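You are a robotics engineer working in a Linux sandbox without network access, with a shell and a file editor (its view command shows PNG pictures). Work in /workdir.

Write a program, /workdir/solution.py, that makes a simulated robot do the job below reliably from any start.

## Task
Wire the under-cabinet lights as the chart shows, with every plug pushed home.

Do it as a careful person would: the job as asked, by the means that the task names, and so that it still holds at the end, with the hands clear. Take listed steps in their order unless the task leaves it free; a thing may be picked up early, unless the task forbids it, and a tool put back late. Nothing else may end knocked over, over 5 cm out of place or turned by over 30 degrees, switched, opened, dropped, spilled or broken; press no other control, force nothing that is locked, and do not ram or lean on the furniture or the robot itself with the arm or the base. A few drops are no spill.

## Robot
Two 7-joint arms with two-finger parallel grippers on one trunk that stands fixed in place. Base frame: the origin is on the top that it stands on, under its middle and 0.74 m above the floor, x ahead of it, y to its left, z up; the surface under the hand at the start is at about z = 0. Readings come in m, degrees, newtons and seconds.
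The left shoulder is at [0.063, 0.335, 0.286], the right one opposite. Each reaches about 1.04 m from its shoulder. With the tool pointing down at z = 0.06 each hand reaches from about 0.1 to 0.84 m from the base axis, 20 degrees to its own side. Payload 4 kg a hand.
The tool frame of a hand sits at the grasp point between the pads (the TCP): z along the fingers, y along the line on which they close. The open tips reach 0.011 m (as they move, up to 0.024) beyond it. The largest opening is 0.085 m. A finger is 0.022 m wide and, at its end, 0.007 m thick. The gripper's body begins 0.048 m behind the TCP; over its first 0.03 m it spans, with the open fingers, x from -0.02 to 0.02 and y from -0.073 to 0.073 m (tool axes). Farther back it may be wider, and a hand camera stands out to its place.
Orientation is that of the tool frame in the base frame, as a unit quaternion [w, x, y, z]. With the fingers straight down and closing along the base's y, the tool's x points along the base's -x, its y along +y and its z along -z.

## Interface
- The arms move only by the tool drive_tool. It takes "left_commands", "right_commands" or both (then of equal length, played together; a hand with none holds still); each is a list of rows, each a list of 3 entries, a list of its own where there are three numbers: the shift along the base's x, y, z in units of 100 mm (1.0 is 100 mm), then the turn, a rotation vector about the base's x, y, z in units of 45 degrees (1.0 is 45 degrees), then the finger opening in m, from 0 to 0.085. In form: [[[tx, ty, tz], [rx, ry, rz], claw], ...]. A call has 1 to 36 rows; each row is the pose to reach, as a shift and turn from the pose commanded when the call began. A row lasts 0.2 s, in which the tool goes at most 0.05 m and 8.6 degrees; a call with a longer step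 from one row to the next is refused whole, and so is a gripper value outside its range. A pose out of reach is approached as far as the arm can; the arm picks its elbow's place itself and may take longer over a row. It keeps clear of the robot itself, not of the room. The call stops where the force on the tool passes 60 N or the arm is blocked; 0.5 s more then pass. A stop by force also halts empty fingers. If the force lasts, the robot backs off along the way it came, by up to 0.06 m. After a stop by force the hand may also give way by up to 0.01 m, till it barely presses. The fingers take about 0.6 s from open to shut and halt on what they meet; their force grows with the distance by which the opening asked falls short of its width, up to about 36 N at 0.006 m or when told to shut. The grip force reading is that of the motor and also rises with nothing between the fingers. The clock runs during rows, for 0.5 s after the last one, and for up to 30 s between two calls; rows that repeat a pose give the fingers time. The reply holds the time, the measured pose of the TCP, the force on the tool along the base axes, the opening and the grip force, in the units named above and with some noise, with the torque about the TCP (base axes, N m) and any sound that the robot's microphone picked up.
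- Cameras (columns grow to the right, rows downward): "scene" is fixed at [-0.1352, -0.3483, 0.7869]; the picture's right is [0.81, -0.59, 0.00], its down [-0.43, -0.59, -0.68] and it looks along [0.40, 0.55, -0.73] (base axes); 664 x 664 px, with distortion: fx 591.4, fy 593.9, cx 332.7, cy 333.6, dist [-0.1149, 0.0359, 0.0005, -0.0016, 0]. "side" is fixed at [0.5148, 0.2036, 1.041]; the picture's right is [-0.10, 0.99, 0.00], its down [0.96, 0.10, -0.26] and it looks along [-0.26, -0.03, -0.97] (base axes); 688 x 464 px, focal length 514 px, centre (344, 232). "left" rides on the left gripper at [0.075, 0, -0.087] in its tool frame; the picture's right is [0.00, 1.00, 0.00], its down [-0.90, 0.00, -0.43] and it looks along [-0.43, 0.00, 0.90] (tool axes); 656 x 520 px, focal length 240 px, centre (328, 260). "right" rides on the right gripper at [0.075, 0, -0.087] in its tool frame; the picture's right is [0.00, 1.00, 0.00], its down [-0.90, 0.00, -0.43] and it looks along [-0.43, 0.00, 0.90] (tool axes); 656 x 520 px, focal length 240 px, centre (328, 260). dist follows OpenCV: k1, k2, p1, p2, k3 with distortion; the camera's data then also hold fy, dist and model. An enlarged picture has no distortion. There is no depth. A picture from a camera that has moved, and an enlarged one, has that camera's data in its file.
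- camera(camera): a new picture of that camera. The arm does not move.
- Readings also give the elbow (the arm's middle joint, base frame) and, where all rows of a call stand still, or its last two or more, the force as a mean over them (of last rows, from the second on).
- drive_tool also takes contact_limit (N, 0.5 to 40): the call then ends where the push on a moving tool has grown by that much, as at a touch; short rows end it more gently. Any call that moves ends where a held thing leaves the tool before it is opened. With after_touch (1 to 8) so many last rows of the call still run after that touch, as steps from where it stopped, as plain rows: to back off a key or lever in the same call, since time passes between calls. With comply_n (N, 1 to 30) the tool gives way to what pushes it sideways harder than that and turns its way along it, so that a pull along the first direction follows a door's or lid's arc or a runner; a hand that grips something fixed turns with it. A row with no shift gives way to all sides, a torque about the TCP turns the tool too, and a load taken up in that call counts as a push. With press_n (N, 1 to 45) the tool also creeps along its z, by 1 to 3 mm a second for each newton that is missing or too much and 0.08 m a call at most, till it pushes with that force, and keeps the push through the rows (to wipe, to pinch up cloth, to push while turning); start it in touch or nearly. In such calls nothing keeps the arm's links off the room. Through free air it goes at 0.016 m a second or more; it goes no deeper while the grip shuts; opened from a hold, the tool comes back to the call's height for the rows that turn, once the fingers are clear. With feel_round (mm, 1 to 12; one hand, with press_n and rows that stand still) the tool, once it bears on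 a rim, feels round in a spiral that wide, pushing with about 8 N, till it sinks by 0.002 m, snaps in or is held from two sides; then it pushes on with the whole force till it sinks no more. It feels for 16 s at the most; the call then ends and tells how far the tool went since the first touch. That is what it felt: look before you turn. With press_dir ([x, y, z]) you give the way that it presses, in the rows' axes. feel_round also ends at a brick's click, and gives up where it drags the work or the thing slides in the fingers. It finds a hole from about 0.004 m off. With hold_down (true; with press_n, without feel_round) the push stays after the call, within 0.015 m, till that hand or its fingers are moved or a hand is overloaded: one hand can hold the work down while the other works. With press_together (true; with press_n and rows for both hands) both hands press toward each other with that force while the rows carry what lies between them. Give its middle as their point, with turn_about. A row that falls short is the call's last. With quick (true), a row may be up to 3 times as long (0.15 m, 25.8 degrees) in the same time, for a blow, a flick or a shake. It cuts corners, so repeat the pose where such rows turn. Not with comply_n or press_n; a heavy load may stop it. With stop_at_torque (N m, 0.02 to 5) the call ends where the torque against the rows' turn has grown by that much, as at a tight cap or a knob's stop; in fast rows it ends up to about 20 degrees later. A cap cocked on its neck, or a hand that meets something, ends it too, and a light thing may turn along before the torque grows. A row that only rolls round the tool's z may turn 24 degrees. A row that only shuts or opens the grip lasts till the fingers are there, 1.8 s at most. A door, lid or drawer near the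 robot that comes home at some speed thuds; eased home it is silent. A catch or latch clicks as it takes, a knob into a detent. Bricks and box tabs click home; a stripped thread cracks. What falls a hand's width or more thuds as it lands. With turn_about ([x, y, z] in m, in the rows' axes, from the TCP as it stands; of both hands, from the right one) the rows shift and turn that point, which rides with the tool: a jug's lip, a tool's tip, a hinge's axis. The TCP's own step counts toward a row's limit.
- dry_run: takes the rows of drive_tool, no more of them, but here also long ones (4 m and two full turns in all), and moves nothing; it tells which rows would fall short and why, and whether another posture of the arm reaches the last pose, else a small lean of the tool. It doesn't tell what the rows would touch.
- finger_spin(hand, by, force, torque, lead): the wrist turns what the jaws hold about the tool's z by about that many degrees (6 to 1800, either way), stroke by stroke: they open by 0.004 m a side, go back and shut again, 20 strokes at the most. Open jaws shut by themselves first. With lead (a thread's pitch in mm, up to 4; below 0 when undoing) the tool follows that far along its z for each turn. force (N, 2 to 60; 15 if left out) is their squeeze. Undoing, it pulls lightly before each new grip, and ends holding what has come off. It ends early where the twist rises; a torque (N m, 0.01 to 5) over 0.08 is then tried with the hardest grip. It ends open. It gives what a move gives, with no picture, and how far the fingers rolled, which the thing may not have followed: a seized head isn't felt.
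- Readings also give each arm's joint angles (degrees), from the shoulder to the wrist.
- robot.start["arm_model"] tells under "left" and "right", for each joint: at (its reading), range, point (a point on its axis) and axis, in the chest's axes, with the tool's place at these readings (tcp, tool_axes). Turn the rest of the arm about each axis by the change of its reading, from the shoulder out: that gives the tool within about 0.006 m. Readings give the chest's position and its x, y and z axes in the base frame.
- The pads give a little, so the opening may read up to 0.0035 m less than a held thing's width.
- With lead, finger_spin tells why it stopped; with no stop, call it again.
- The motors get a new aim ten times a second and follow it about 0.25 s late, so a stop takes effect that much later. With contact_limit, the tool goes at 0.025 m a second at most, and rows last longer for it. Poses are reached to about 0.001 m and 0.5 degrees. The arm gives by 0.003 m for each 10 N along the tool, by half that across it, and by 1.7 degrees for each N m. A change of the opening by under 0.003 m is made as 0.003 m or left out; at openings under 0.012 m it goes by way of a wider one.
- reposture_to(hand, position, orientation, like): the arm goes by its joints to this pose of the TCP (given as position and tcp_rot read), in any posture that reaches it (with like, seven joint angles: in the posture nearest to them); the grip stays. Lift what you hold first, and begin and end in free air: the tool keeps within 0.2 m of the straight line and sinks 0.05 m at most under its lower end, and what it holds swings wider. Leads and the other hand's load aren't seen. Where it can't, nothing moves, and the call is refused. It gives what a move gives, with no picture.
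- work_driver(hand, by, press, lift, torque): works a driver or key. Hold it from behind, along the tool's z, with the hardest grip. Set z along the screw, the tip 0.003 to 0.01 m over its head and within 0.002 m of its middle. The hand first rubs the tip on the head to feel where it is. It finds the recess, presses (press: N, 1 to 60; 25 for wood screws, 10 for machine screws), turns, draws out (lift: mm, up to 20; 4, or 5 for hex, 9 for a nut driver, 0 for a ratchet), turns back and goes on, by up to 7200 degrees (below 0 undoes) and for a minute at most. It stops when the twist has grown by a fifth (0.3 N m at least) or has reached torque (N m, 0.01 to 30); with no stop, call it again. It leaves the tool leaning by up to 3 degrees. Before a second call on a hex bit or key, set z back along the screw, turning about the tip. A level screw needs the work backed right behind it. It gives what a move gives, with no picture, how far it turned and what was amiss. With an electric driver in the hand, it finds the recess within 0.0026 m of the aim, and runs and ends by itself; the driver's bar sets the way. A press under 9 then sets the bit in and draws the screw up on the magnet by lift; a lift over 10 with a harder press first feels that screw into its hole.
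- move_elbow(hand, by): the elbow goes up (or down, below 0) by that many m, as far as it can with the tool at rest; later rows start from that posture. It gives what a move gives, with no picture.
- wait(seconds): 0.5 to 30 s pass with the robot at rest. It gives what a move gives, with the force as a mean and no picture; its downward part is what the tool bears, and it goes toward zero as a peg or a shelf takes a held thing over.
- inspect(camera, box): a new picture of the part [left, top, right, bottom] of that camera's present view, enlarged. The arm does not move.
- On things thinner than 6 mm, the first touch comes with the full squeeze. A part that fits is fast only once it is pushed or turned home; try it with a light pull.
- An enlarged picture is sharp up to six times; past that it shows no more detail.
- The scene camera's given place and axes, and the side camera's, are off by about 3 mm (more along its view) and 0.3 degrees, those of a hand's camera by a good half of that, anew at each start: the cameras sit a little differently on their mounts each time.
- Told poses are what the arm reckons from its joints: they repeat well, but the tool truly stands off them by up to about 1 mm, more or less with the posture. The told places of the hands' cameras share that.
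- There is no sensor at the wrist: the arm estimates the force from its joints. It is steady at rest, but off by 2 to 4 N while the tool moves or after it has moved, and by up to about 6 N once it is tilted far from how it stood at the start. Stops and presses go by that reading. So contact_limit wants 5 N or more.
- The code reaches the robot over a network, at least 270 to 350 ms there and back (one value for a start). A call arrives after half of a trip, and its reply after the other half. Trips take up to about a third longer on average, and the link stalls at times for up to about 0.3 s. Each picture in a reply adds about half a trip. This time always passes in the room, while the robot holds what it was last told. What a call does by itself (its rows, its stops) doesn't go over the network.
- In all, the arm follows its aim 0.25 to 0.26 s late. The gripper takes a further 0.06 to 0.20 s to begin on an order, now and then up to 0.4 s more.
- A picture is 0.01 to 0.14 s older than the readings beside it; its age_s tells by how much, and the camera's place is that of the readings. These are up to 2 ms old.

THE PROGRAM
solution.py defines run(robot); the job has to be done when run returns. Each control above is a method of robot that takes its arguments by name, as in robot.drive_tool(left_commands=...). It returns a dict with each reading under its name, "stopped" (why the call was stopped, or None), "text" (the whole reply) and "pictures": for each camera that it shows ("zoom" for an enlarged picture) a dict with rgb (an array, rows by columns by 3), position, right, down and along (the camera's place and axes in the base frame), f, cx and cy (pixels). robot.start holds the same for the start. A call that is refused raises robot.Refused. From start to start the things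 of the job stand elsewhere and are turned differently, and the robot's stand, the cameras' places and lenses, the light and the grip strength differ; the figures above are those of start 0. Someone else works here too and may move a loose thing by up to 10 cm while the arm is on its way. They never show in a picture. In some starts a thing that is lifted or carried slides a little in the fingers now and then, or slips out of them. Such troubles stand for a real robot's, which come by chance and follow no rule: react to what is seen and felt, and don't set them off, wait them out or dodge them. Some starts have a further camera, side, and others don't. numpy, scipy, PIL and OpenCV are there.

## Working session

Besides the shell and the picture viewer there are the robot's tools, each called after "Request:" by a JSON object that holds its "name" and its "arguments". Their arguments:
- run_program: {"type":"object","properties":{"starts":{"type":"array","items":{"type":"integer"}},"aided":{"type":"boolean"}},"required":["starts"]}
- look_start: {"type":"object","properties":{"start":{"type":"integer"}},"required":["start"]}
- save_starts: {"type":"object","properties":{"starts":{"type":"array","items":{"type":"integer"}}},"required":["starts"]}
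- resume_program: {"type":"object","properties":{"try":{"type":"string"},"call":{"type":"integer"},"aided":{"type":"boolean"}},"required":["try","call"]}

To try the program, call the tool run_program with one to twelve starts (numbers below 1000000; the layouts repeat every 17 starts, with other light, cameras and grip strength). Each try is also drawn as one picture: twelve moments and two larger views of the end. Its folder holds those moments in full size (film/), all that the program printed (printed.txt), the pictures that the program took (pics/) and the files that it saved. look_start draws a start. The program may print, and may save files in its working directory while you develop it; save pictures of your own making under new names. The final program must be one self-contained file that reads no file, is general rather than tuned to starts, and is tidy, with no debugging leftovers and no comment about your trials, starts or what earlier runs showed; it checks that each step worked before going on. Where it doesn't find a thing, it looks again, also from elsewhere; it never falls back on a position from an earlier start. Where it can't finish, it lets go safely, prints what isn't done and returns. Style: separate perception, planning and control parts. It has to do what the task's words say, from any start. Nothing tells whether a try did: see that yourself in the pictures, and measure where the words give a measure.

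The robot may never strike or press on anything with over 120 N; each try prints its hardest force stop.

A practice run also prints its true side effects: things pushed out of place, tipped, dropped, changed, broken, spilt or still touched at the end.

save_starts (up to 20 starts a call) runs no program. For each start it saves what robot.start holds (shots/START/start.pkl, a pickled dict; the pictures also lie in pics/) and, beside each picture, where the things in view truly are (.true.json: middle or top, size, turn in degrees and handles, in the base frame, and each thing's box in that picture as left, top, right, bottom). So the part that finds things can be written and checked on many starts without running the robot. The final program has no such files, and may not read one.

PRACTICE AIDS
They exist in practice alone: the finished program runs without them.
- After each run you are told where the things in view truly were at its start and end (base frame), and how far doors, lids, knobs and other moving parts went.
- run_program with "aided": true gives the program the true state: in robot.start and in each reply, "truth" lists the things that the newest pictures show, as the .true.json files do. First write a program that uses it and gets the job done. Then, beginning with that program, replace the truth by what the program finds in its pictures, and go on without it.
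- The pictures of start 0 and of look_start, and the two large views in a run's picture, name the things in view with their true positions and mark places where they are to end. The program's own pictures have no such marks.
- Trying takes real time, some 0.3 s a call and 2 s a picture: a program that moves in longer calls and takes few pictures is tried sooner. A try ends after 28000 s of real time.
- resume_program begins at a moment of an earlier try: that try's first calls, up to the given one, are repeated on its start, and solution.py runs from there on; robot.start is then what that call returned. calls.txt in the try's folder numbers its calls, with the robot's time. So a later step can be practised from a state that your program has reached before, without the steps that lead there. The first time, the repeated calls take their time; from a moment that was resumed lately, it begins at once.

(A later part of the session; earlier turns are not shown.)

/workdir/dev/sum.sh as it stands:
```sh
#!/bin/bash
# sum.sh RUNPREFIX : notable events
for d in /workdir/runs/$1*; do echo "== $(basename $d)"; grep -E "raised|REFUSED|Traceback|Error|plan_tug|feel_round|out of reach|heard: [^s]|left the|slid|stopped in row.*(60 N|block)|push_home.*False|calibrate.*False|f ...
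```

Request:
{"name": "run_program", "arguments": {"starts": [1710,2042,2045,2046,2047,2052,2054,2055], "aided": true}}

```text
start 1710: the program ran to its end; ended at 576 s after 252 calls; force stops 0; side effects: none; picture: runs/014_start1710/film.png
truly, at the start (base frame, m): black link lead middle [0.35, -0.152, 0.002]; black plug middle [0.283, -0.063, 0.006], turned 23.0 degrees; black plug middle [0.334, -0.041, 0.006], turned 23.0 degrees; black link lead middle [0.533, -0.125, 0.003]; black plug middle [0.443, -0.057, 0.006], turned 44.0 degrees; black plug middle [0.488, -0.023, 0.006], turned 34.0 degrees; white link lead middle [0.533, -0.114, 0.004]; white plug middle [0.552, -0.004, 0.006], turned -28.0 degrees; white plug middle [0.604, -0.027, 0.006], turned -25.0 degrees; white link lead middle [0.656, -0.189, 0.002]; white plug middle [0.635, -0.079, 0.006], turned -3.0 degrees; white plug middle [0.691, -0.083, 0.006], turned -3.0 degrees; white link lead middle [0.836, -0.198, 0.002]; white plug middle [0.864, -0.09, 0.006], turned -30.0 degrees; white plug middle [0.913, -0.117, 0.006], turned -30.0 degrees; wiring chart middle [0.572, 0.329, 0.133], turned -1.0 degrees
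truly, at the end (base frame, m): black link lead middle [0.324, -0.034, 0.013]; black plug middle [0.28, 0.074, 0.031], turned 0.0 degrees; black plug middle [0.361, 0.073, 0.031], turned 0.0 degrees; black link lead middle [0.489, -0.032, 0.012]; black plug middle [0.399, 0.074, 0.031], turned 0.0 degrees; black plug middle [0.583, 0.073, 0.031], turned -1.0 degrees; white link lead middle [0.601, -0.035, 0.013]; white plug middle [0.495, 0.074, 0.031], turned 1.0 degrees; white plug middle [0.697, 0.073, 0.031], turned -2.0 degrees; white link lead middle [0.721, -0.033, 0.014]; white plug middle [0.621, 0.074, 0.031], turned 0.0 degrees; white plug middle [0.8, 0.074, 0.031], turned -1.0 degrees; white link lead middle [0.787, -0.026, 0.017]; white plug middle [0.659, 0.073, 0.031], turned 1.0 degrees; white plug middle [0.915, 0.072, 0.031], turned 1.0 degrees; wiring chart middle [0.572, 0.329, 0.133], turned -1.0 degrees

start 2042: the program ran to its end; ended at 68 s after 39 calls; force stops 0; side effects: none; picture: runs/014_start2042/film.png
truly, at the start (base frame, m): black link lead middle [0.218, 0.321, 0.002]; black plug middle [0.328, 0.343, 0.006], turned -93.0 degrees; black plug middle [0.324, 0.287, 0.006], turned -93.0 degrees; black link lead middle [0.183, 0.02, 0.002]; black plug middle [0.272, 0.087, 0.006], turned -67.0 degrees; black plug middle [0.293, 0.036, 0.006], turned -67.0 degrees; white link lead middle [0.218, -0.156, 0.006]; white plug middle [0.321, -0.094, 0.006], turned -75.0 degrees; white plug middle [0.336, -0.148, 0.006], turned -75.0 degrees; white link lead middle [0.163, -0.151, 0.002]; white plug middle [0.273, -0.171, 0.006], turned -115.0 degrees; white plug middle [0.249, -0.222, 0.006], turned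 -115.0 degrees; white link lead middle [0.233, -0.333, 0.002]; white plug middle [0.338, -0.296, 0.006], turned -85.0 degrees; white plug middle [0.343, -0.352, 0.006], turned -85.0 degrees; wiring chart middle [0.625, 0.0, 0.133], turned -92.0 degrees
truly, at the end (base frame, m): black link lead middle [0.218, 0.321, 0.002]; black plug middle [0.328, 0.343, 0.006], turned -93.0 degrees; black plug middle [0.324, 0.287, 0.006], turned -93.0 degrees; black link lead middle [0.183, 0.02, 0.002]; black plug middle [0.272, 0.087, 0.006], turned -67.0 degrees; black plug middle [0.293, 0.036, 0.006], turned -67.0 degrees; white link lead middle [0.218, -0.156, 0.006]; white plug middle [0.321, -0.094, 0.006], turned -75.0 degrees; white plug middle [0.336, -0.148, 0.006], turned -75.0 degrees; white link lead middle [0.163, -0.151, 0.002]; white plug middle [0.273, -0.171, 0.006], turned -115.0 degrees; white plug middle [0.249, -0.222, 0.006], turned -115.0 degrees; white link lead middle [0.233, -0.333, 0.002]; white plug middle [0.338, -0.296, 0.006], turned -85.0 degrees; white plug middle [0.343, -0.352, 0.006], turned -85.0 degrees
Not done: nothing is wired, since the board was not found or the chart could not be read.

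start 2045: the program ran to its end; ended at 526 s after 229 calls; force stops 0; side effects: none; picture: runs/014_start2045/film.png
truly, at the start (base frame, m): black link lead middle [0.248, 0.377, 0.002]; black plug middle [0.357, 0.351, 0.006], turned -118.0 degrees; black plug middle [0.331, 0.301, 0.006], turned -118.0 degrees; black link lead middle [0.278, 0.143, 0.002]; black plug middle [0.383, 0.105, 0.006], turned -124.0 degrees; black plug middle [0.352, 0.059, 0.006], turned -124.0 degrees; white link lead middle [0.222, -0.056, 0.002]; white plug middle [0.333, -0.042, 0.006], turned -97.0 degrees; white plug middle [0.326, -0.097, 0.006], turned -97.0 degrees; white link lead middle [0.247, -0.118, 0.004]; white plug middle [0.365, -0.15, 0.006], turned -120.0 degrees; white plug middle [0.337, -0.199, 0.006], turned -120.0 degrees; white link lead middle [0.207, -0.311, 0.002]; white plug middle [0.318, -0.298, 0.006], turned -98.0 degrees; white plug middle [0.31, -0.354, 0.006], turned -98.0 degrees; wiring chart middle [0.668, 0.046, 0.133], turned -88.0 degrees
truly, at the end (base frame, m): black link lead middle [0.316, 0.228, 0.014]; black plug middle [0.424, 0.27, 0.031], turned -90.0 degrees; black plug middle [0.424, 0.189, 0.031], turned -90.0 degrees; black link lead middle [0.317, 0.055, 0.012]; black plug middle [0.424, 0.151, 0.031], turned -90.0 degrees; black plug middle [0.424, -0.033, 0.031], turned -90.0 degrees; white link lead middle [0.318, -0.046, 0.012]; white plug middle [0.424, 0.055, 0.031], turned -90.0 degrees; white plug middle [0.423, -0.147, 0.031], turned -91.0 degrees; white link lead middle [0.337, -0.162, 0.018]; white plug middle [0.424, -0.071, 0.031], turned 90.0 degrees; white plug middle [0.424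, -0.25, 0.031], turned 90.0 degrees; white link lead middle [0.324, -0.24, 0.014]; white plug middle [0.424, -0.109, 0.031], turned -90.0 degrees; white plug middle [0.424, -0.365, 0.031], turned -90.0 degrees

start 2046: the program ran to its end; ended at 607 s after 264 calls; force stops 1, the hardest at 60 N; side effects: none; picture: runs/014_start2046/film.png
truly, at the start (base frame, m): black link lead middle [0.214, 0.219, 0.002]; black plug middle [0.324, 0.238, 0.006], turned -95.0 degrees; black plug middle [0.319, 0.182, 0.006], turned -95.0 degrees; black link lead middle [0.272, 0.109, 0.002]; black plug middle [0.386, 0.141, 0.006], turned -108.0 degrees; black plug middle [0.368, 0.087, 0.006], turned -108.0 degrees; white link lead middle [0.263, -0.214, 0.003]; white plug middle [0.332, -0.125, 0.006], turned -56.0 degrees; white plug middle [0.365, -0.171, 0.006], turned -53.0 degrees; white link lead middle [0.274, -0.226, 0.002]; white plug middle [0.388, -0.256, 0.006], turned -120.0 degrees; white plug middle [0.345, -0.302, 0.006], turned -115.0 degrees; white link lead middle [0.257, -0.446, 0.002]; white plug middle [0.357, -0.396, 0.006], turned -78.0 degrees; white plug middle [0.368, -0.451, 0.006], turned -78.0 degrees; wiring chart middle [0.666, -0.1, 0.133], turned -92.0 degrees
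truly, at the end (base frame, m): black link lead middle [0.325, -0.002, 0.011]; black plug middle [0.424, 0.101, 0.031], turned -90.0 degrees; black plug middle [0.424, -0.083, 0.031], turned -90.0 degrees; black link lead middle [0.325, 0.137, 0.013]; black plug middle [0.423, 0.219, 0.031], turned -87.0 degrees; black plug middle [0.424, 0.139, 0.031], turned -90.0 degrees; white link lead middle [0.319, -0.093, 0.012]; white plug middle [0.424, 0.005, 0.031], turned -90.0 degrees; white plug middle [0.424, -0.197, 0.031], turned -90.0 degrees; white link lead middle [0.318, -0.208, 0.013]; white plug middle [0.424, -0.121, 0.031], turned -90.0 degrees; white plug middle [0.424, -0.3, 0.031], turned -90.0 degrees; white link lead middle [0.324, -0.29, 0.013]; white plug middle [0.424, -0.159, 0.031], turned -90.0 degrees; white plug middle [0.424, -0.415, 0.031], turned -90.0 degrees

start 2047: the program ran to its end; ended at 622 s after 275 calls; force stops 0; side effects: none; picture: runs/014_start2047/film.png
truly, at the start (base frame, m): black link lead middle [0.205, 0.377, 0.002]; black plug middle [0.308, 0.42, 0.006], turned -82.0 degrees; black plug middle [0.316, 0.365, 0.006], turned -82.0 degrees; black link lead middle [0.2, 0.224, 0.002]; black plug middle [0.3, 0.273, 0.006], turned -79.0 degrees; black plug middle [0.312, 0.218, 0.006], turned -79.0 degrees; white link lead middle [0.18, 0.046, 0.002]; white plug middle [0.284, 0.086, 0.006], turned -83.0 degrees; white plug middle [0.291, 0.031, 0.006], turned -83.0 degrees; white link lead middle [0.195, -0.134, 0.002]; white plug middle [0.28, -0.062, 0.006], turned -64.0 degrees; white plug middle [0.304, -0.113, 0.006], turned -64.0 degrees; white link lead middle [0.218, -0.321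, 0.002]; white plug middle [0.299, -0.244, 0.006], turned -61.0 degrees; white plug middle [0.326, -0.293, 0.006], turned -61.0 degrees; wiring chart middle [0.619, 0.059, 0.133], turned -92.0 degrees
truly, at the end (base frame, m): black link lead middle [0.269, 0.326, 0.012]; black plug middle [0.374, 0.37, 0.031], turned -90.0 degrees; black plug middle [0.374, 0.289, 0.031], turned -90.0 degrees; black link lead middle [0.267, 0.156, 0.014]; black plug middle [0.374, 0.251, 0.031], turned -90.0 degrees; black plug middle [0.374, 0.067, 0.031], turned -91.0 degrees; white link lead middle [0.269, 0.062, 0.012]; white plug middle [0.374, 0.155, 0.031], turned -90.0 degrees; white plug middle [0.374, -0.047, 0.031], turned -90.0 degrees; white link lead middle [0.267, -0.059, 0.013]; white plug middle [0.374, 0.029, 0.031], turned -90.0 degrees; white plug middle [0.374, -0.15, 0.031], turned -90.0 degrees; white link lead middle [0.274, -0.134, 0.014]; white plug middle [0.374, -0.009, 0.031], turned -90.0 degrees; white plug middle [0.374, -0.265, 0.031], turned -90.0 degrees

start 2052: the program ran to its end; ended at 557 s after 250 calls; force stops 0; side effects: none; picture: runs/014_start2052/film.png
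truly, at the start (base frame, m): black link lead middle [0.24, 0.356, 0.002]; black plug middle [0.351, 0.343, 0.006], turned -111.0 degrees; black plug middle [0.331, 0.291, 0.006], turned -111.0 degrees; black link lead middle [0.262, 0.177, 0.002]; black plug middle [0.368, 0.141, 0.006], turned -123.0 degrees; black plug middle [0.337, 0.094, 0.006], turned -123.0 degrees; white link lead middle [0.287, -0.009, 0.002]; white plug middle [0.392, -0.001, 0.006], turned -89.0 degrees; white plug middle [0.393, -0.057, 0.006], turned -89.0 degrees; white link lead middle [0.238, -0.129, 0.003]; white plug middle [0.335, -0.075, 0.006], turned -75.0 degrees; white plug middle [0.35, -0.129, 0.006], turned -74.0 degrees; white link lead middle [0.197, -0.243, 0.003]; white plug middle [0.303, -0.276, 0.006], turned -120.0 degrees; white plug middle [0.274, -0.324, 0.006], turned -123.0 degrees; wiring chart middle [0.668, -0.02, 0.133], turned -88.0 degrees
truly, at the end (base frame, m): black link lead middle [0.316, 0.276, 0.013]; black plug middle [0.424, 0.32, 0.031], turned -90.0 degrees; black plug middle [0.424, 0.239, 0.031], turned -90.0 degrees; black link lead middle [0.317, 0.107, 0.013]; black plug middle [0.424, 0.201, 0.031], turned -89.0 degrees; black plug middle [0.424, 0.017, 0.031], turned -91.0 degrees; white link lead middle [0.324, 0.028, 0.01]; white plug middle [0.424, 0.105, 0.031], turned -90.0 degrees; white plug middle [0.424, -0.097, 0.031], turned -91.0 degrees; white link lead middle [0.341, -0.074, 0.017]; white plug middle [0.424, -0.021, 0.031], turned -90.0 degrees; white plug middle [0.424, -0.2, 0.031], turned -91.0 degrees; white link lead middle [0.326, -0.187, 0.014]; white plug middle [0.424, -0.059, 0.031], turned -90.0 degrees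; white plug middle [0.423, -0.315, 0.031], turned -91.0 degrees

start 2054: the program ran to its end; ended at 535 s after 233 calls; force stops 0; side effects: none; picture: runs/014_start2054/film.png
truly, at the start (base frame, m): black link lead middle [0.254, 0.43, 0.002]; black plug middle [0.366, 0.436, 0.006], turned -101.0 degrees; black plug middle [0.355, 0.381, 0.006], turned -101.0 degrees; black link lead middle [0.274, 0.242, 0.002]; black plug middle [0.365, 0.306, 0.006], turned -70.0 degrees; black plug middle [0.384, 0.254, 0.006], turned -70.0 degrees; white link lead middle [0.219, 0.09, 0.002]; white plug middle [0.328, 0.111, 0.006], turned -94.0 degrees; white plug middle [0.324, 0.055, 0.006], turned -94.0 degrees; white link lead middle [0.274, -0.141, 0.004]; white plug middle [0.356, -0.07, 0.006], turned -57.0 degrees; white plug middle [0.387, -0.117, 0.006], turned -57.0 degrees; white link lead middle [0.236, -0.183, 0.002]; white plug middle [0.348, -0.181, 0.006], turned -104.0 degrees; white plug middle [0.335, -0.235, 0.006], turned -104.0 degrees; wiring chart middle [0.667, 0.134, 0.133], turned -92.0 degrees
truly, at the end (base frame, m): black link lead middle [0.316, 0.376, 0.012]; black plug middle [0.424, 0.42, 0.031], turned -90.0 degrees; black plug middle [0.424, 0.339, 0.031], turned -90.0 degrees; black link lead middle [0.314, 0.227, 0.014]; black plug middle [0.424, 0.301, 0.031], turned -90.0 degrees; black plug middle [0.423, 0.117, 0.031], turned -92.0 degrees; white link lead middle [0.318, 0.099, 0.012]; white plug middle [0.423, 0.205, 0.031], turned -89.0 degrees; white plug middle [0.424, 0.003, 0.031], turned -91.0 degrees; white link lead middle [0.316, -0.002, 0.013]; white plug middle [0.424,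 0.079, 0.031], turned -90.0 degrees; white plug middle [0.424, -0.1, 0.031], turned -90.0 degrees; white link lead middle [0.324, -0.089, 0.014]; white plug middle [0.424, 0.041, 0.031], turned -90.0 degrees; white plug middle [0.424, -0.215, 0.031], turned -90.0 degrees

start 2055: the program ran to its end; ended at 516 s after 231 calls; force stops 0; side effects: none; picture: runs/014_start2055/film.png
truly, at the start (base frame, m): black link lead middle [0.273, 0.359, 0.002]; black plug middle [0.383, 0.344, 0.006], turned -113.0 degrees; black plug middle [0.362, 0.292, 0.006], turned -113.0 degrees; black link lead middle [0.261, 0.184, 0.003]; black plug middle [0.357, 0.24, 0.006], turned -74.0 degrees; black plug middle [0.373, 0.186, 0.006], turned -74.0 degrees; white link lead middle [0.227, 0.072, 0.004]; white plug middle [0.337, 0.089, 0.006], turned -97.0 degrees; white plug middle [0.332, 0.032, 0.006], turned -97.0 degrees; white link lead middle [0.255, -0.051, 0.002]; white plug middle [0.363, -0.08, 0.006], turned -121.0 degrees; white plug middle [0.334, -0.128, 0.006], turned -121.0 degrees; white link lead middle [0.24, -0.349, 0.002]; white plug middle [0.332, -0.286, 0.006], turned -70.0 degrees; white plug middle [0.351, -0.339, 0.006], turned -70.0 degrees; wiring chart middle [0.661, 0.097, 0.133], turned -91.0 degrees
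truly, at the end (base frame, m): black link lead middle [0.316, 0.333, 0.012]; black plug middle [0.424, 0.37, 0.031], turned -90.0 degrees; black plug middle [0.423, 0.289, 0.032], turned -90.0 degrees; black link lead middle [0.316, 0.158, 0.013]; black plug middle [0.423, 0.251, 0.031], turned -89.0 degrees; black plug middle [0.423, 0.067, 0.031], turned -89.0 degrees; white link lead middle [0.318, 0.064, 0.012]; white plug middle [0.424, 0.155, 0.031], turned -90.0 degrees; white plug middle [0.424, -0.047, 0.031], turned -91.0 degrees; white link lead middle [0.318, -0.063, 0.012]; white plug middle [0.424, 0.029, 0.031], turned -90.0 degrees; white plug middle [0.424, -0.15, 0.031], turned -90.0 degrees; white link lead middle [0.324, -0.139, 0.015]; white plug middle [0.424, -0.009, 0.031], turned -90.0 degrees; white plug middle [0.424, -0.265, 0.031], turned -91.0 degrees
```

```bash
cd /workdir; dev/sum.sh 014 230; cat runs/014_start2042/log.txt | cut -c1-200 | tail -32
```

```text
== 014_start1710
plan_tug [0.3s] w[ 0.598 -0.033]h46 left at [ 0.5697 -0.0873  0.0018] h90 pitch 0 open 0.016 shift [-0.045  -0.0779  0.    ] cost 1.7
plan_tug [0.3s] w[ 0.637 -0.059]h95 right at [ 0.6417 -0.1     0.0018] h86 pitch 0 open 0.016 shift [-0.   -0.07  0.  ] cost 0.9
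fit_held_plug [0.2s] none
plan_relay [0.0s] NOTE w[ 0.9   -0.113]h-0 right flip 180 pitch -30 to [ 0.6733 -0.1373  0.    ] h90
snaps: 14 14 24 24 24 14 24 24 14 40  min certainty: 26 26 27 
== 014_start2042
   #14 t30.8 r 2  [ 0.3504 -0.0524  0.0819] [-30.2   0.7  -0.3] F [-1.2, 1.4, 1.0] w 0.0852 j7 42.6 ['right hand out of reach, approached as far as the arm can: row 1 (row 1: joint 1 at its end (1 is at the shoulder); short by 0.0
   #22 t40.4 r 12  [ 0.3876 -0.0267  0.1959] [14.4  0.3 23.2] F [-1.1, -0.6, 1.8] w 0.0852 j7 80.0 ['right hand out of reach, approached as far as the arm can: row 7 (row 7: joint 1 at its end (1 is at the shoulder); short by 0.01
rest_pose [0.0s] NOTE rest
   #23 t41.6 r 3  [ 0.36   -0.0266  0.1982] [14.3  0.6 11.6] F [0.8, 1.6, 0.5] w 0.0852 j7 92.0 ['right hand out of reach, approached as far as the arm can: row 2 (row 2: joint 1 at its end (1 is at the shoulder); short by 0.01 m 
   #24 t42.7 r 7  [ 0.3671 -0.024   0.2062] [12.9  0.5 14.4] F [-1.4, 0.1, 0.2] w 0.0852 j7 91.9 ['right hand out of reach, approached as far as the arm can: row 1 (row 1: joint 1 at its end (1 is at the shoulder); short by 0.007 
rest_pose [0.0s] NOTE rest
   #25 t43.7 r 2  [ 0.3646 -0.0232  0.2063] [12.8  0.8 13.2] F [-1.6, 1.6, 0.6] w 0.0852 j7 88.9 ['right hand out of reach, approached as far as the arm can: row 1 (row 1: joint 1 at its end (1 is at the shoulder); short by 0.017 
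travel raised Setback('the right hand found no way to [ 0.41 -0.03  0.28]')
   #26 t44.7 r 7  [ 0.3663 -0.0224  0.2073] [12.5  1.3 13.5] F [-0.7, 1.5, -0.7] w 0.0852 j7 88.7 ['right hand out of reach, approached as far as the arm can: row 1 (row 1: joint 1 at its end (1 is at the shoulder); short by 0.019
rest_pose [0.0s] NOTE rest
   #27 t45.7 r 2  [ 0.3655 -0.0219  0.2072] [12.5  1.3 13.5] F [-0.4, 1.4, 0.7] w 0.0852 j7 88.6 ['right hand out of reach, approached as far as the arm can: row 1 (row 1: joint 1 at its end (1 is at the shoulder); short by 0.018 
   #28 t46.7 r 7  [ 0.3667 -0.0212  0.2081] [12.   1.2 13.5] F [0.2, -0.4, -0.4] w 0.0852 j7 88.4 ['right hand out of reach, approached as far as the arm can: row 1 (row 1: joint 1 at its end (1 is at the shoulder); short by 0.018
rest_pose [0.0s] NOTE rest
   #29 t47.8 r 2  [ 0.3659 -0.0211  0.2082] [12.   1.2 13.5] F [-0.6, -0.4, 0.2] w 0.0852 j7 88.6 ['right hand out of reach, approached as far as the arm can: row 1 (row 1: joint 1 at its end (1 is at the shoulder); short by 0.018
travel raised Setback('the right hand found no way to [0.41 0.05 0.24]')
read_chart [1.7s] NOTE unread
   #32 t53.2 r 9  [ 0.4109 -0.0869  0.2481] [ 0.2  0.2 43.9] F [-1.9, 0.9, 2.6] w 0.0852 j7 54.9 ['right hand out of reach, approached as far as the arm can: row 1 (row 1: joint 1 at its end (1 is at the shoulder); short by 0.012 
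rest_pose [0.0s] NOTE rest
   #34 t56.4 r 9  [ 0.3457 -0.0363  0.2181] [ 0.2 -0.2  6.4] F [0.2, 1.5, -1.3] w 0.0852 j7 82.8 ['right hand out of reach, approached as far as the arm can: row 2 (row 2: joint 1 at its end (1 is at the shoulder); short by 0.029 
rest_pose [0.0s] NOTE rest
   #35 t57.4 r 1  [ 0.3462 -0.0358  0.2181] [-0.2  0.2  6.7] F [0.0, -1.0, -2.0] w 0.0852 j7 81.4 ['right hand out of reach, approached as far as the arm can: row 1 (row 1: joint 1 at its end (1 is at the shoulder); short by 0.037
travel raised Setback('the right hand found no way to [0.41 0.17 0.32]')
read_chart [1.6s] NOTE unread
snaps:  min certainty: 
== 014_start2045
plan_tug [0.3s] w[ 0.328 -0.041]h-7 left at [ 0.2559 -0.0181  0.0018] h-14 pitch 0 open 0.016 shift [-0.06   -0.1039  0.    ] cost 2.2
snaps: 14 14 14 24 14 24 24 14 24 24  min certainty: 24 24 27 
== 014_start2046
   #25 t48.6 r 9  [ 0.4396 -0.0447  0.2836] [ 0.1  0.3 37.6] F [-0.9, 0.7, 0.9] w 0.0852 j7 72.2 ['right hand out of reach, approached as far as the arm can: row 2 (row 2: joint 1 at its end (1 is at the shoulder); short by 0.032 
rest_pose [0.0s] NOTE rest
   #27 t51.7 r 8  [ 0.3693 -0.0329  0.2112] [ 0.1 -0.2  0.1] F [0.3, -0.7, -0.2] w 0.0852 j7 88.7 ['right hand out of reach, approached as far as the arm can: row 1 (row 1: joint 1 at its end (1 is at the shoulder); short by 0.009
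rest_pose [0.0s] NOTE rest
   #28 t52.8 r 1  [ 0.3692 -0.0333  0.2108] [ 0.2 -0.2 -0. ] F [0.5, -0.7, -0.3] w 0.0852 j7 88.7 ['right hand out of reach, approached as far as the arm can: row 1 (row 1: joint 1 at its end (1 is at the shoulder); short by 0.019
travel raised Setback('the right hand found no way to [0.29 0.18 0.3 ]')
survey raised Setback('the right hand found no way to [0.29 0.18 0.3 ]')
   #29 t53.9 r 5  [ 0.3668 -0.0313  0.2151] [0.  0.1 0.3] F [2.3, -0.4, 0.5] w 0.0852 j7 91.4 ['right hand out of reach, approached as far as the arm can: row 1 (row 1: joint 1 at its end (1 is at the shoulder); short by 0.028 m a
rest_pose [0.0s] NOTE rest
   #30 t55.1 r 1  [ 0.3686 -0.0303  0.214 ] [0.  0.2 0.2] F [2.4, -0.4, 1.1] w 0.0852 j7 89.9 ['right hand out of reach, approached as far as the arm can: row 1 (row 1: joint 1 at its end (1 is at the shoulder); short by 0.022 m a
   #31 t56.1 r 5  [ 0.3668 -0.0293  0.2171] [-0.5  0.2  0.3] F [2.5, 0.0, -0.5] w 0.0852 j7 89.4 ['right hand out of reach, approached as far as the arm can: row 1 (row 1: joint 1 at its end (1 is at the shoulder); short by 0.028 
rest_pose [0.0s] NOTE rest
   #32 t57.2 r 1  [ 0.3688 -0.0283  0.2162] [-0.5  0.6  0.5] F [2.4, -0.6, -0.5] w 0.0852 j7 89.8 ['right hand out of reach, approached as far as the arm can: row 1 (row 1: joint 1 at its end (1 is at the shoulder); short by 0.023
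travel raised Setback('the right hand found no way to [0.29 0.02 0.3 ]')
survey raised Setback('the right hand found no way to [0.29 0.02 0.3 ]')
   #33 t58.4 r 8  [ 0.3691 -0.0272  0.2175] [-0.5  0.6  0.5] F [2.5, -0.2, -0.4] w 0.0852 j7 89.9 ['right hand out of reach, approached as far as the arm can: row 1 (row 1: joint 1 at its end (1 is at the shoulder); short by 0.038
rest_pose [0.0s] NOTE rest
   #34 t59.4 r 1  [ 0.3695 -0.0264  0.2162] [-1.   0.9  0.1] F [2.1, -0.9, 0.3] w 0.0852 j7 89.7 ['right hand out of reach, approached as far as the arm can: row 1 (row 1: joint 1 at its end (1 is at the shoulder); short by 0.021 
   #35 t60.5 r 8  [ 0.3703 -0.0257  0.2173] [-0.9  1.3  0.4] F [2.3, -0.1, 0.3] w 0.0852 j7 89.6 ['right hand out of reach, approached as far as the arm can: row 1 (row 1: joint 1 at its end (1 is at the shoulder); short by 0.038 
rest_pose [0.0s] NOTE rest
   #36 t61.7 r 1  [ 0.3717 -0.0254  0.2162] [-0.9  1.3  0.3] F [1.8, -0.1, 0.9] w 0.0852 j7 89.7 ['right hand out of reach, approached as far as the arm can: row 1 (row 1: joint 1 at its end (1 is at the shoulder); short by 0.02 m
travel raised Setback('the right hand found no way to [0.29 0.22 0.3 ]')
survey raised Setback('the right hand found no way to [0.29 0.22 0.3 ]')
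   #97 t207.0 r 3  [0.3151 0.1795 0.0361] [10.4  0.4  1.2] F [1.9, -1.1, 3.4] w 0.0032 j7 131.7 ['r1 the force on the tool passed its limit at 60 N (the readings are from after the stop); the commanded pose is now the measured one
take raised Setback('the fingers did not get the plug')
plan_tug [0.3s] b[0.313 0.182]h45 right at [0.2811 0.143  0.0018] h262 pitch 0 open 0.016 shift [-0.0779 -0.045   0.    ] cost 1.8
plan_tug [0.4s] b[0.289 0.172]h61 right at [0.2597 0.0793 0.0018] h227 pitch 0 open 0.016 shift [-0.0849 -0.0849  0.    ] cost 3.0
snaps: 24 14 24 24 14 14 24 24 14 14  min certainty: 18 18 42 
== 014_start2047
plug_in raised Setback('the plug has slid too deep into the fingers')
inspect_sockets [0.1s] empty ['DIMMER OUT'] of 1 NOTE
plan_tug [0.0s] none
plan_step [0.0s] NOTE no step; 1 options
take raised Setback('the plug is no longer there')
take raised Setback('the plug is no longer there')
plan_tug [0.3s] b[0.298 0.269]h46 right at [0.2704 0.2416 0.0018] h26 pitch 0 open 0.016 shift [-0.0606 -0.035   0.    ] cost 0.9
pull raised Setback('the fingers did not get the cord')
plan_tug [0.3s] b[0.298 0.265]h64 right at [0.2582 0.2221 0.0018] h20 pitch 0 open 0.016 shift [-0.0606 -0.035   0.    ] cost 1.3
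snaps: 14 24 24 24 24 14 14 14 24 14  min certainty: 27 40 40 
== 014_start2052
plan_relay [0.0s] NOTE none
plan_tug [0.4s] w[ 0.388 -0.001]h1 left at [0.3187 0.0377 0.0018] h131 pitch 0 open 0.016 shift [0.0311 0.1159 0.    ] cost 2.9
plan_relay [0.0s] NOTE none
plan_tug [0.3s] w[0.407 0.13 ]h33 left at [0.3731 0.11   0.0018] h181 pitch 0 open 0.016 shift [-0.0676 -0.0181  0.    ] cost 0.9
plan_tug [0.4s] w[ 0.33  -0.076]h16 left at [ 0.2913 -0.0861  0.0018] h-9 pitch 0 open 0.016 shift [-0.07  0.    0.  ] cost 0.9
snaps: 24 14 14 14 14 14 14 24 14 24  min certainty: 22 22 22 
== 014_start2054
plug_in raised Setback('the plug did not arrive')
inspect_sockets [0.1s] empty ['SINK'] of 1 NOTE
snaps: 24 24 24 24 14 14 24 24 24 14  min certainty:  16 16 
== 014_start2055
plan_tug [0.3s] w[0.321 0.045]h-29 right at [0.2801 0.09   0.0018] h-74 pitch 0 open 0.016 shift [-0.1039 -0.06    0.    ] cost 1.8
plan_tug [0.4s] w[0.326 0.028]h-11 right at [0.1983 0.0088 0.0018] h-29 pitch 0 open 0.016 shift [0.   0.19 0.  ] cost 4.1
fit_held_plug [0.0s] match 0.76 0.92 moved [2.1787 0.6688 0.3529] [ 0.  -0.2 -1. ] err [0.4249 0.9304 0.5323] dh -0.2 NOTE slid
snaps: 24 14 24 14 14 24 24 14 14 14  min certainty: 5 5 25 
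   #21 pic7 inspect {'camera': 'right', 'box': [250, 259, 391, 370]}
calibrate [0.3s] right True [ -0.9811  -0.7036   1.1729  -0.6341  -0.1035   0.292    1.9023  -3.664  122.0634] [ 0.3819 -0.0337  0.    ]
   #22 t40.4 r 12  [ 0.3876 -0.0267  0.1959] [14.4  0.3 23.2] F [-1.1, -0.6, 1.8] w 0.0852 j7 80.0 ['right hand out of reach, approached as far as the arm can: row 7 (row 7: joint 1 at its end (1 is a
rest_pose [0.0s] NOTE rest
   #23 t41.6 r 3  [ 0.36   -0.0266  0.1982] [14.3  0.6 11.6] F [0.8, 1.6, 0.5] w 0.0852 j7 92.0 ['right hand out of reach, approached as far as the arm can: row 2 (row 2: joint 1 at its end (1 is at t
   #24 t42.7 r 7  [ 0.3671 -0.024   0.2062] [12.9  0.5 14.4] F [-1.4, 0.1, 0.2] w 0.0852 j7 91.9 ['right hand out of reach, approached as far as the arm can: row 1 (row 1: joint 1 at its end (1 is at 
rest_pose [0.0s] NOTE rest
   #25 t43.7 r 2  [ 0.3646 -0.0232  0.2063] [12.8  0.8 13.2] F [-1.6, 1.6, 0.6] w 0.0852 j7 88.9 ['right hand out of reach, approached as far as the arm can: row 1 (row 1: joint 1 at its end (1 is at 
travel raised Setback('the right hand found no way to [ 0.41 -0.03  0.28]')
   #26 t44.7 r 7  [ 0.3663 -0.0224  0.2073] [12.5  1.3 13.5] F [-0.7, 1.5, -0.7] w 0.0852 j7 88.7 ['right hand out of reach, approached as far as the arm can: row 1 (row 1: joint 1 at its end (1 is at
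rest_pose [0.0s] NOTE rest
   #27 t45.7 r 2  [ 0.3655 -0.0219  0.2072] [12.5  1.3 13.5] F [-0.4, 1.4, 0.7] w 0.0852 j7 88.6 ['right hand out of reach, approached as far as the arm can: row 1 (row 1: joint 1 at its end (1 is at 
   #28 t46.7 r 7  [ 0.3667 -0.0212  0.2081] [12.   1.2 13.5] F [0.2, -0.4, -0.4] w 0.0852 j7 88.4 ['right hand out of reach, approached as far as the arm can: row 1 (row 1: joint 1 at its end (1 is at
rest_pose [0.0s] NOTE rest
   #29 t47.8 r 2  [ 0.3659 -0.0211  0.2082] [12.   1.2 13.5] F [-0.6, -0.4, 0.2] w 0.0852 j7 88.6 ['right hand out of reach, approached as far as the arm can: row 1 (row 1: joint 1 at its end (1 is at
travel raised Setback('the right hand found no way to [0.41 0.05 0.24]')
   #30 t50.0 r 7  [ 0.4104 -0.1101  0.2401] [ 0.2  0.3 44.1] F [-2.5, 1.4, 1.6] w 0.0852 j7 53.9 
   #31 pic8 inspect {'camera': 'right', 'box': [113, 35, 533, 368]}
read_chart [1.7s] NOTE unread
   #32 t53.2 r 9  [ 0.4109 -0.0869  0.2481] [ 0.2  0.2 43.9] F [-1.9, 0.9, 2.6] w 0.0852 j7 54.9 ['right hand out of reach, approached as far as the arm can: row 1 (row 1: joint 1 at its end (1 is at 
rest_pose [0.0s] NOTE rest
   #33 t55.2 r 6  [ 0.3297 -0.0734  0.1998] [ 0.2  0.  -0. ] F [1.6, -0.8, -1.2] w 0.0852 j7 84.6 
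   #34 t56.4 r 9  [ 0.3457 -0.0363  0.2181] [ 0.2 -0.2  6.4] F [0.2, 1.5, -1.3] w 0.0852 j7 82.8 ['right hand out of reach, approached as far as the arm can: row 2 (row 2: joint 1 at its end (1 is at 
rest_pose [0.0s] NOTE rest
   #35 t57.4 r 1  [ 0.3462 -0.0358  0.2181] [-0.2  0.2  6.7] F [0.0, -1.0, -2.0] w 0.0852 j7 81.4 ['right hand out of reach, approached as far as the arm can: row 1 (row 1: joint 1 at its end (1 is at
travel raised Setback('the right hand found no way to [0.41 0.17 0.32]')
   #36 t59.8 r 7  [ 0.4092 -0.2302  0.3196] [-0.   0.  43.8] F [-2.4, 1.3, 2.1] w 0.0852 j7 77.9 
   #37 pic9 inspect {'camera': 'right', 'box': [135, 6, 517, 309]}
read_chart [1.6s] NOTE unread
   #38 t66.9 r 21  [ 0.2192 -0.5549  0.3396] [-120.3    0.1   -0.2] F [1.1, 0.7, 0.5] w 0.0852 j7 57.1 
   #39 t67.9 r 1  [ 0.2189 -0.5549  0.3395] [-120.     0.2   -0.1] F [1.2, 0.6, 0.6] w 0.0852 j7 57.2 
cpu 5.651329372
```

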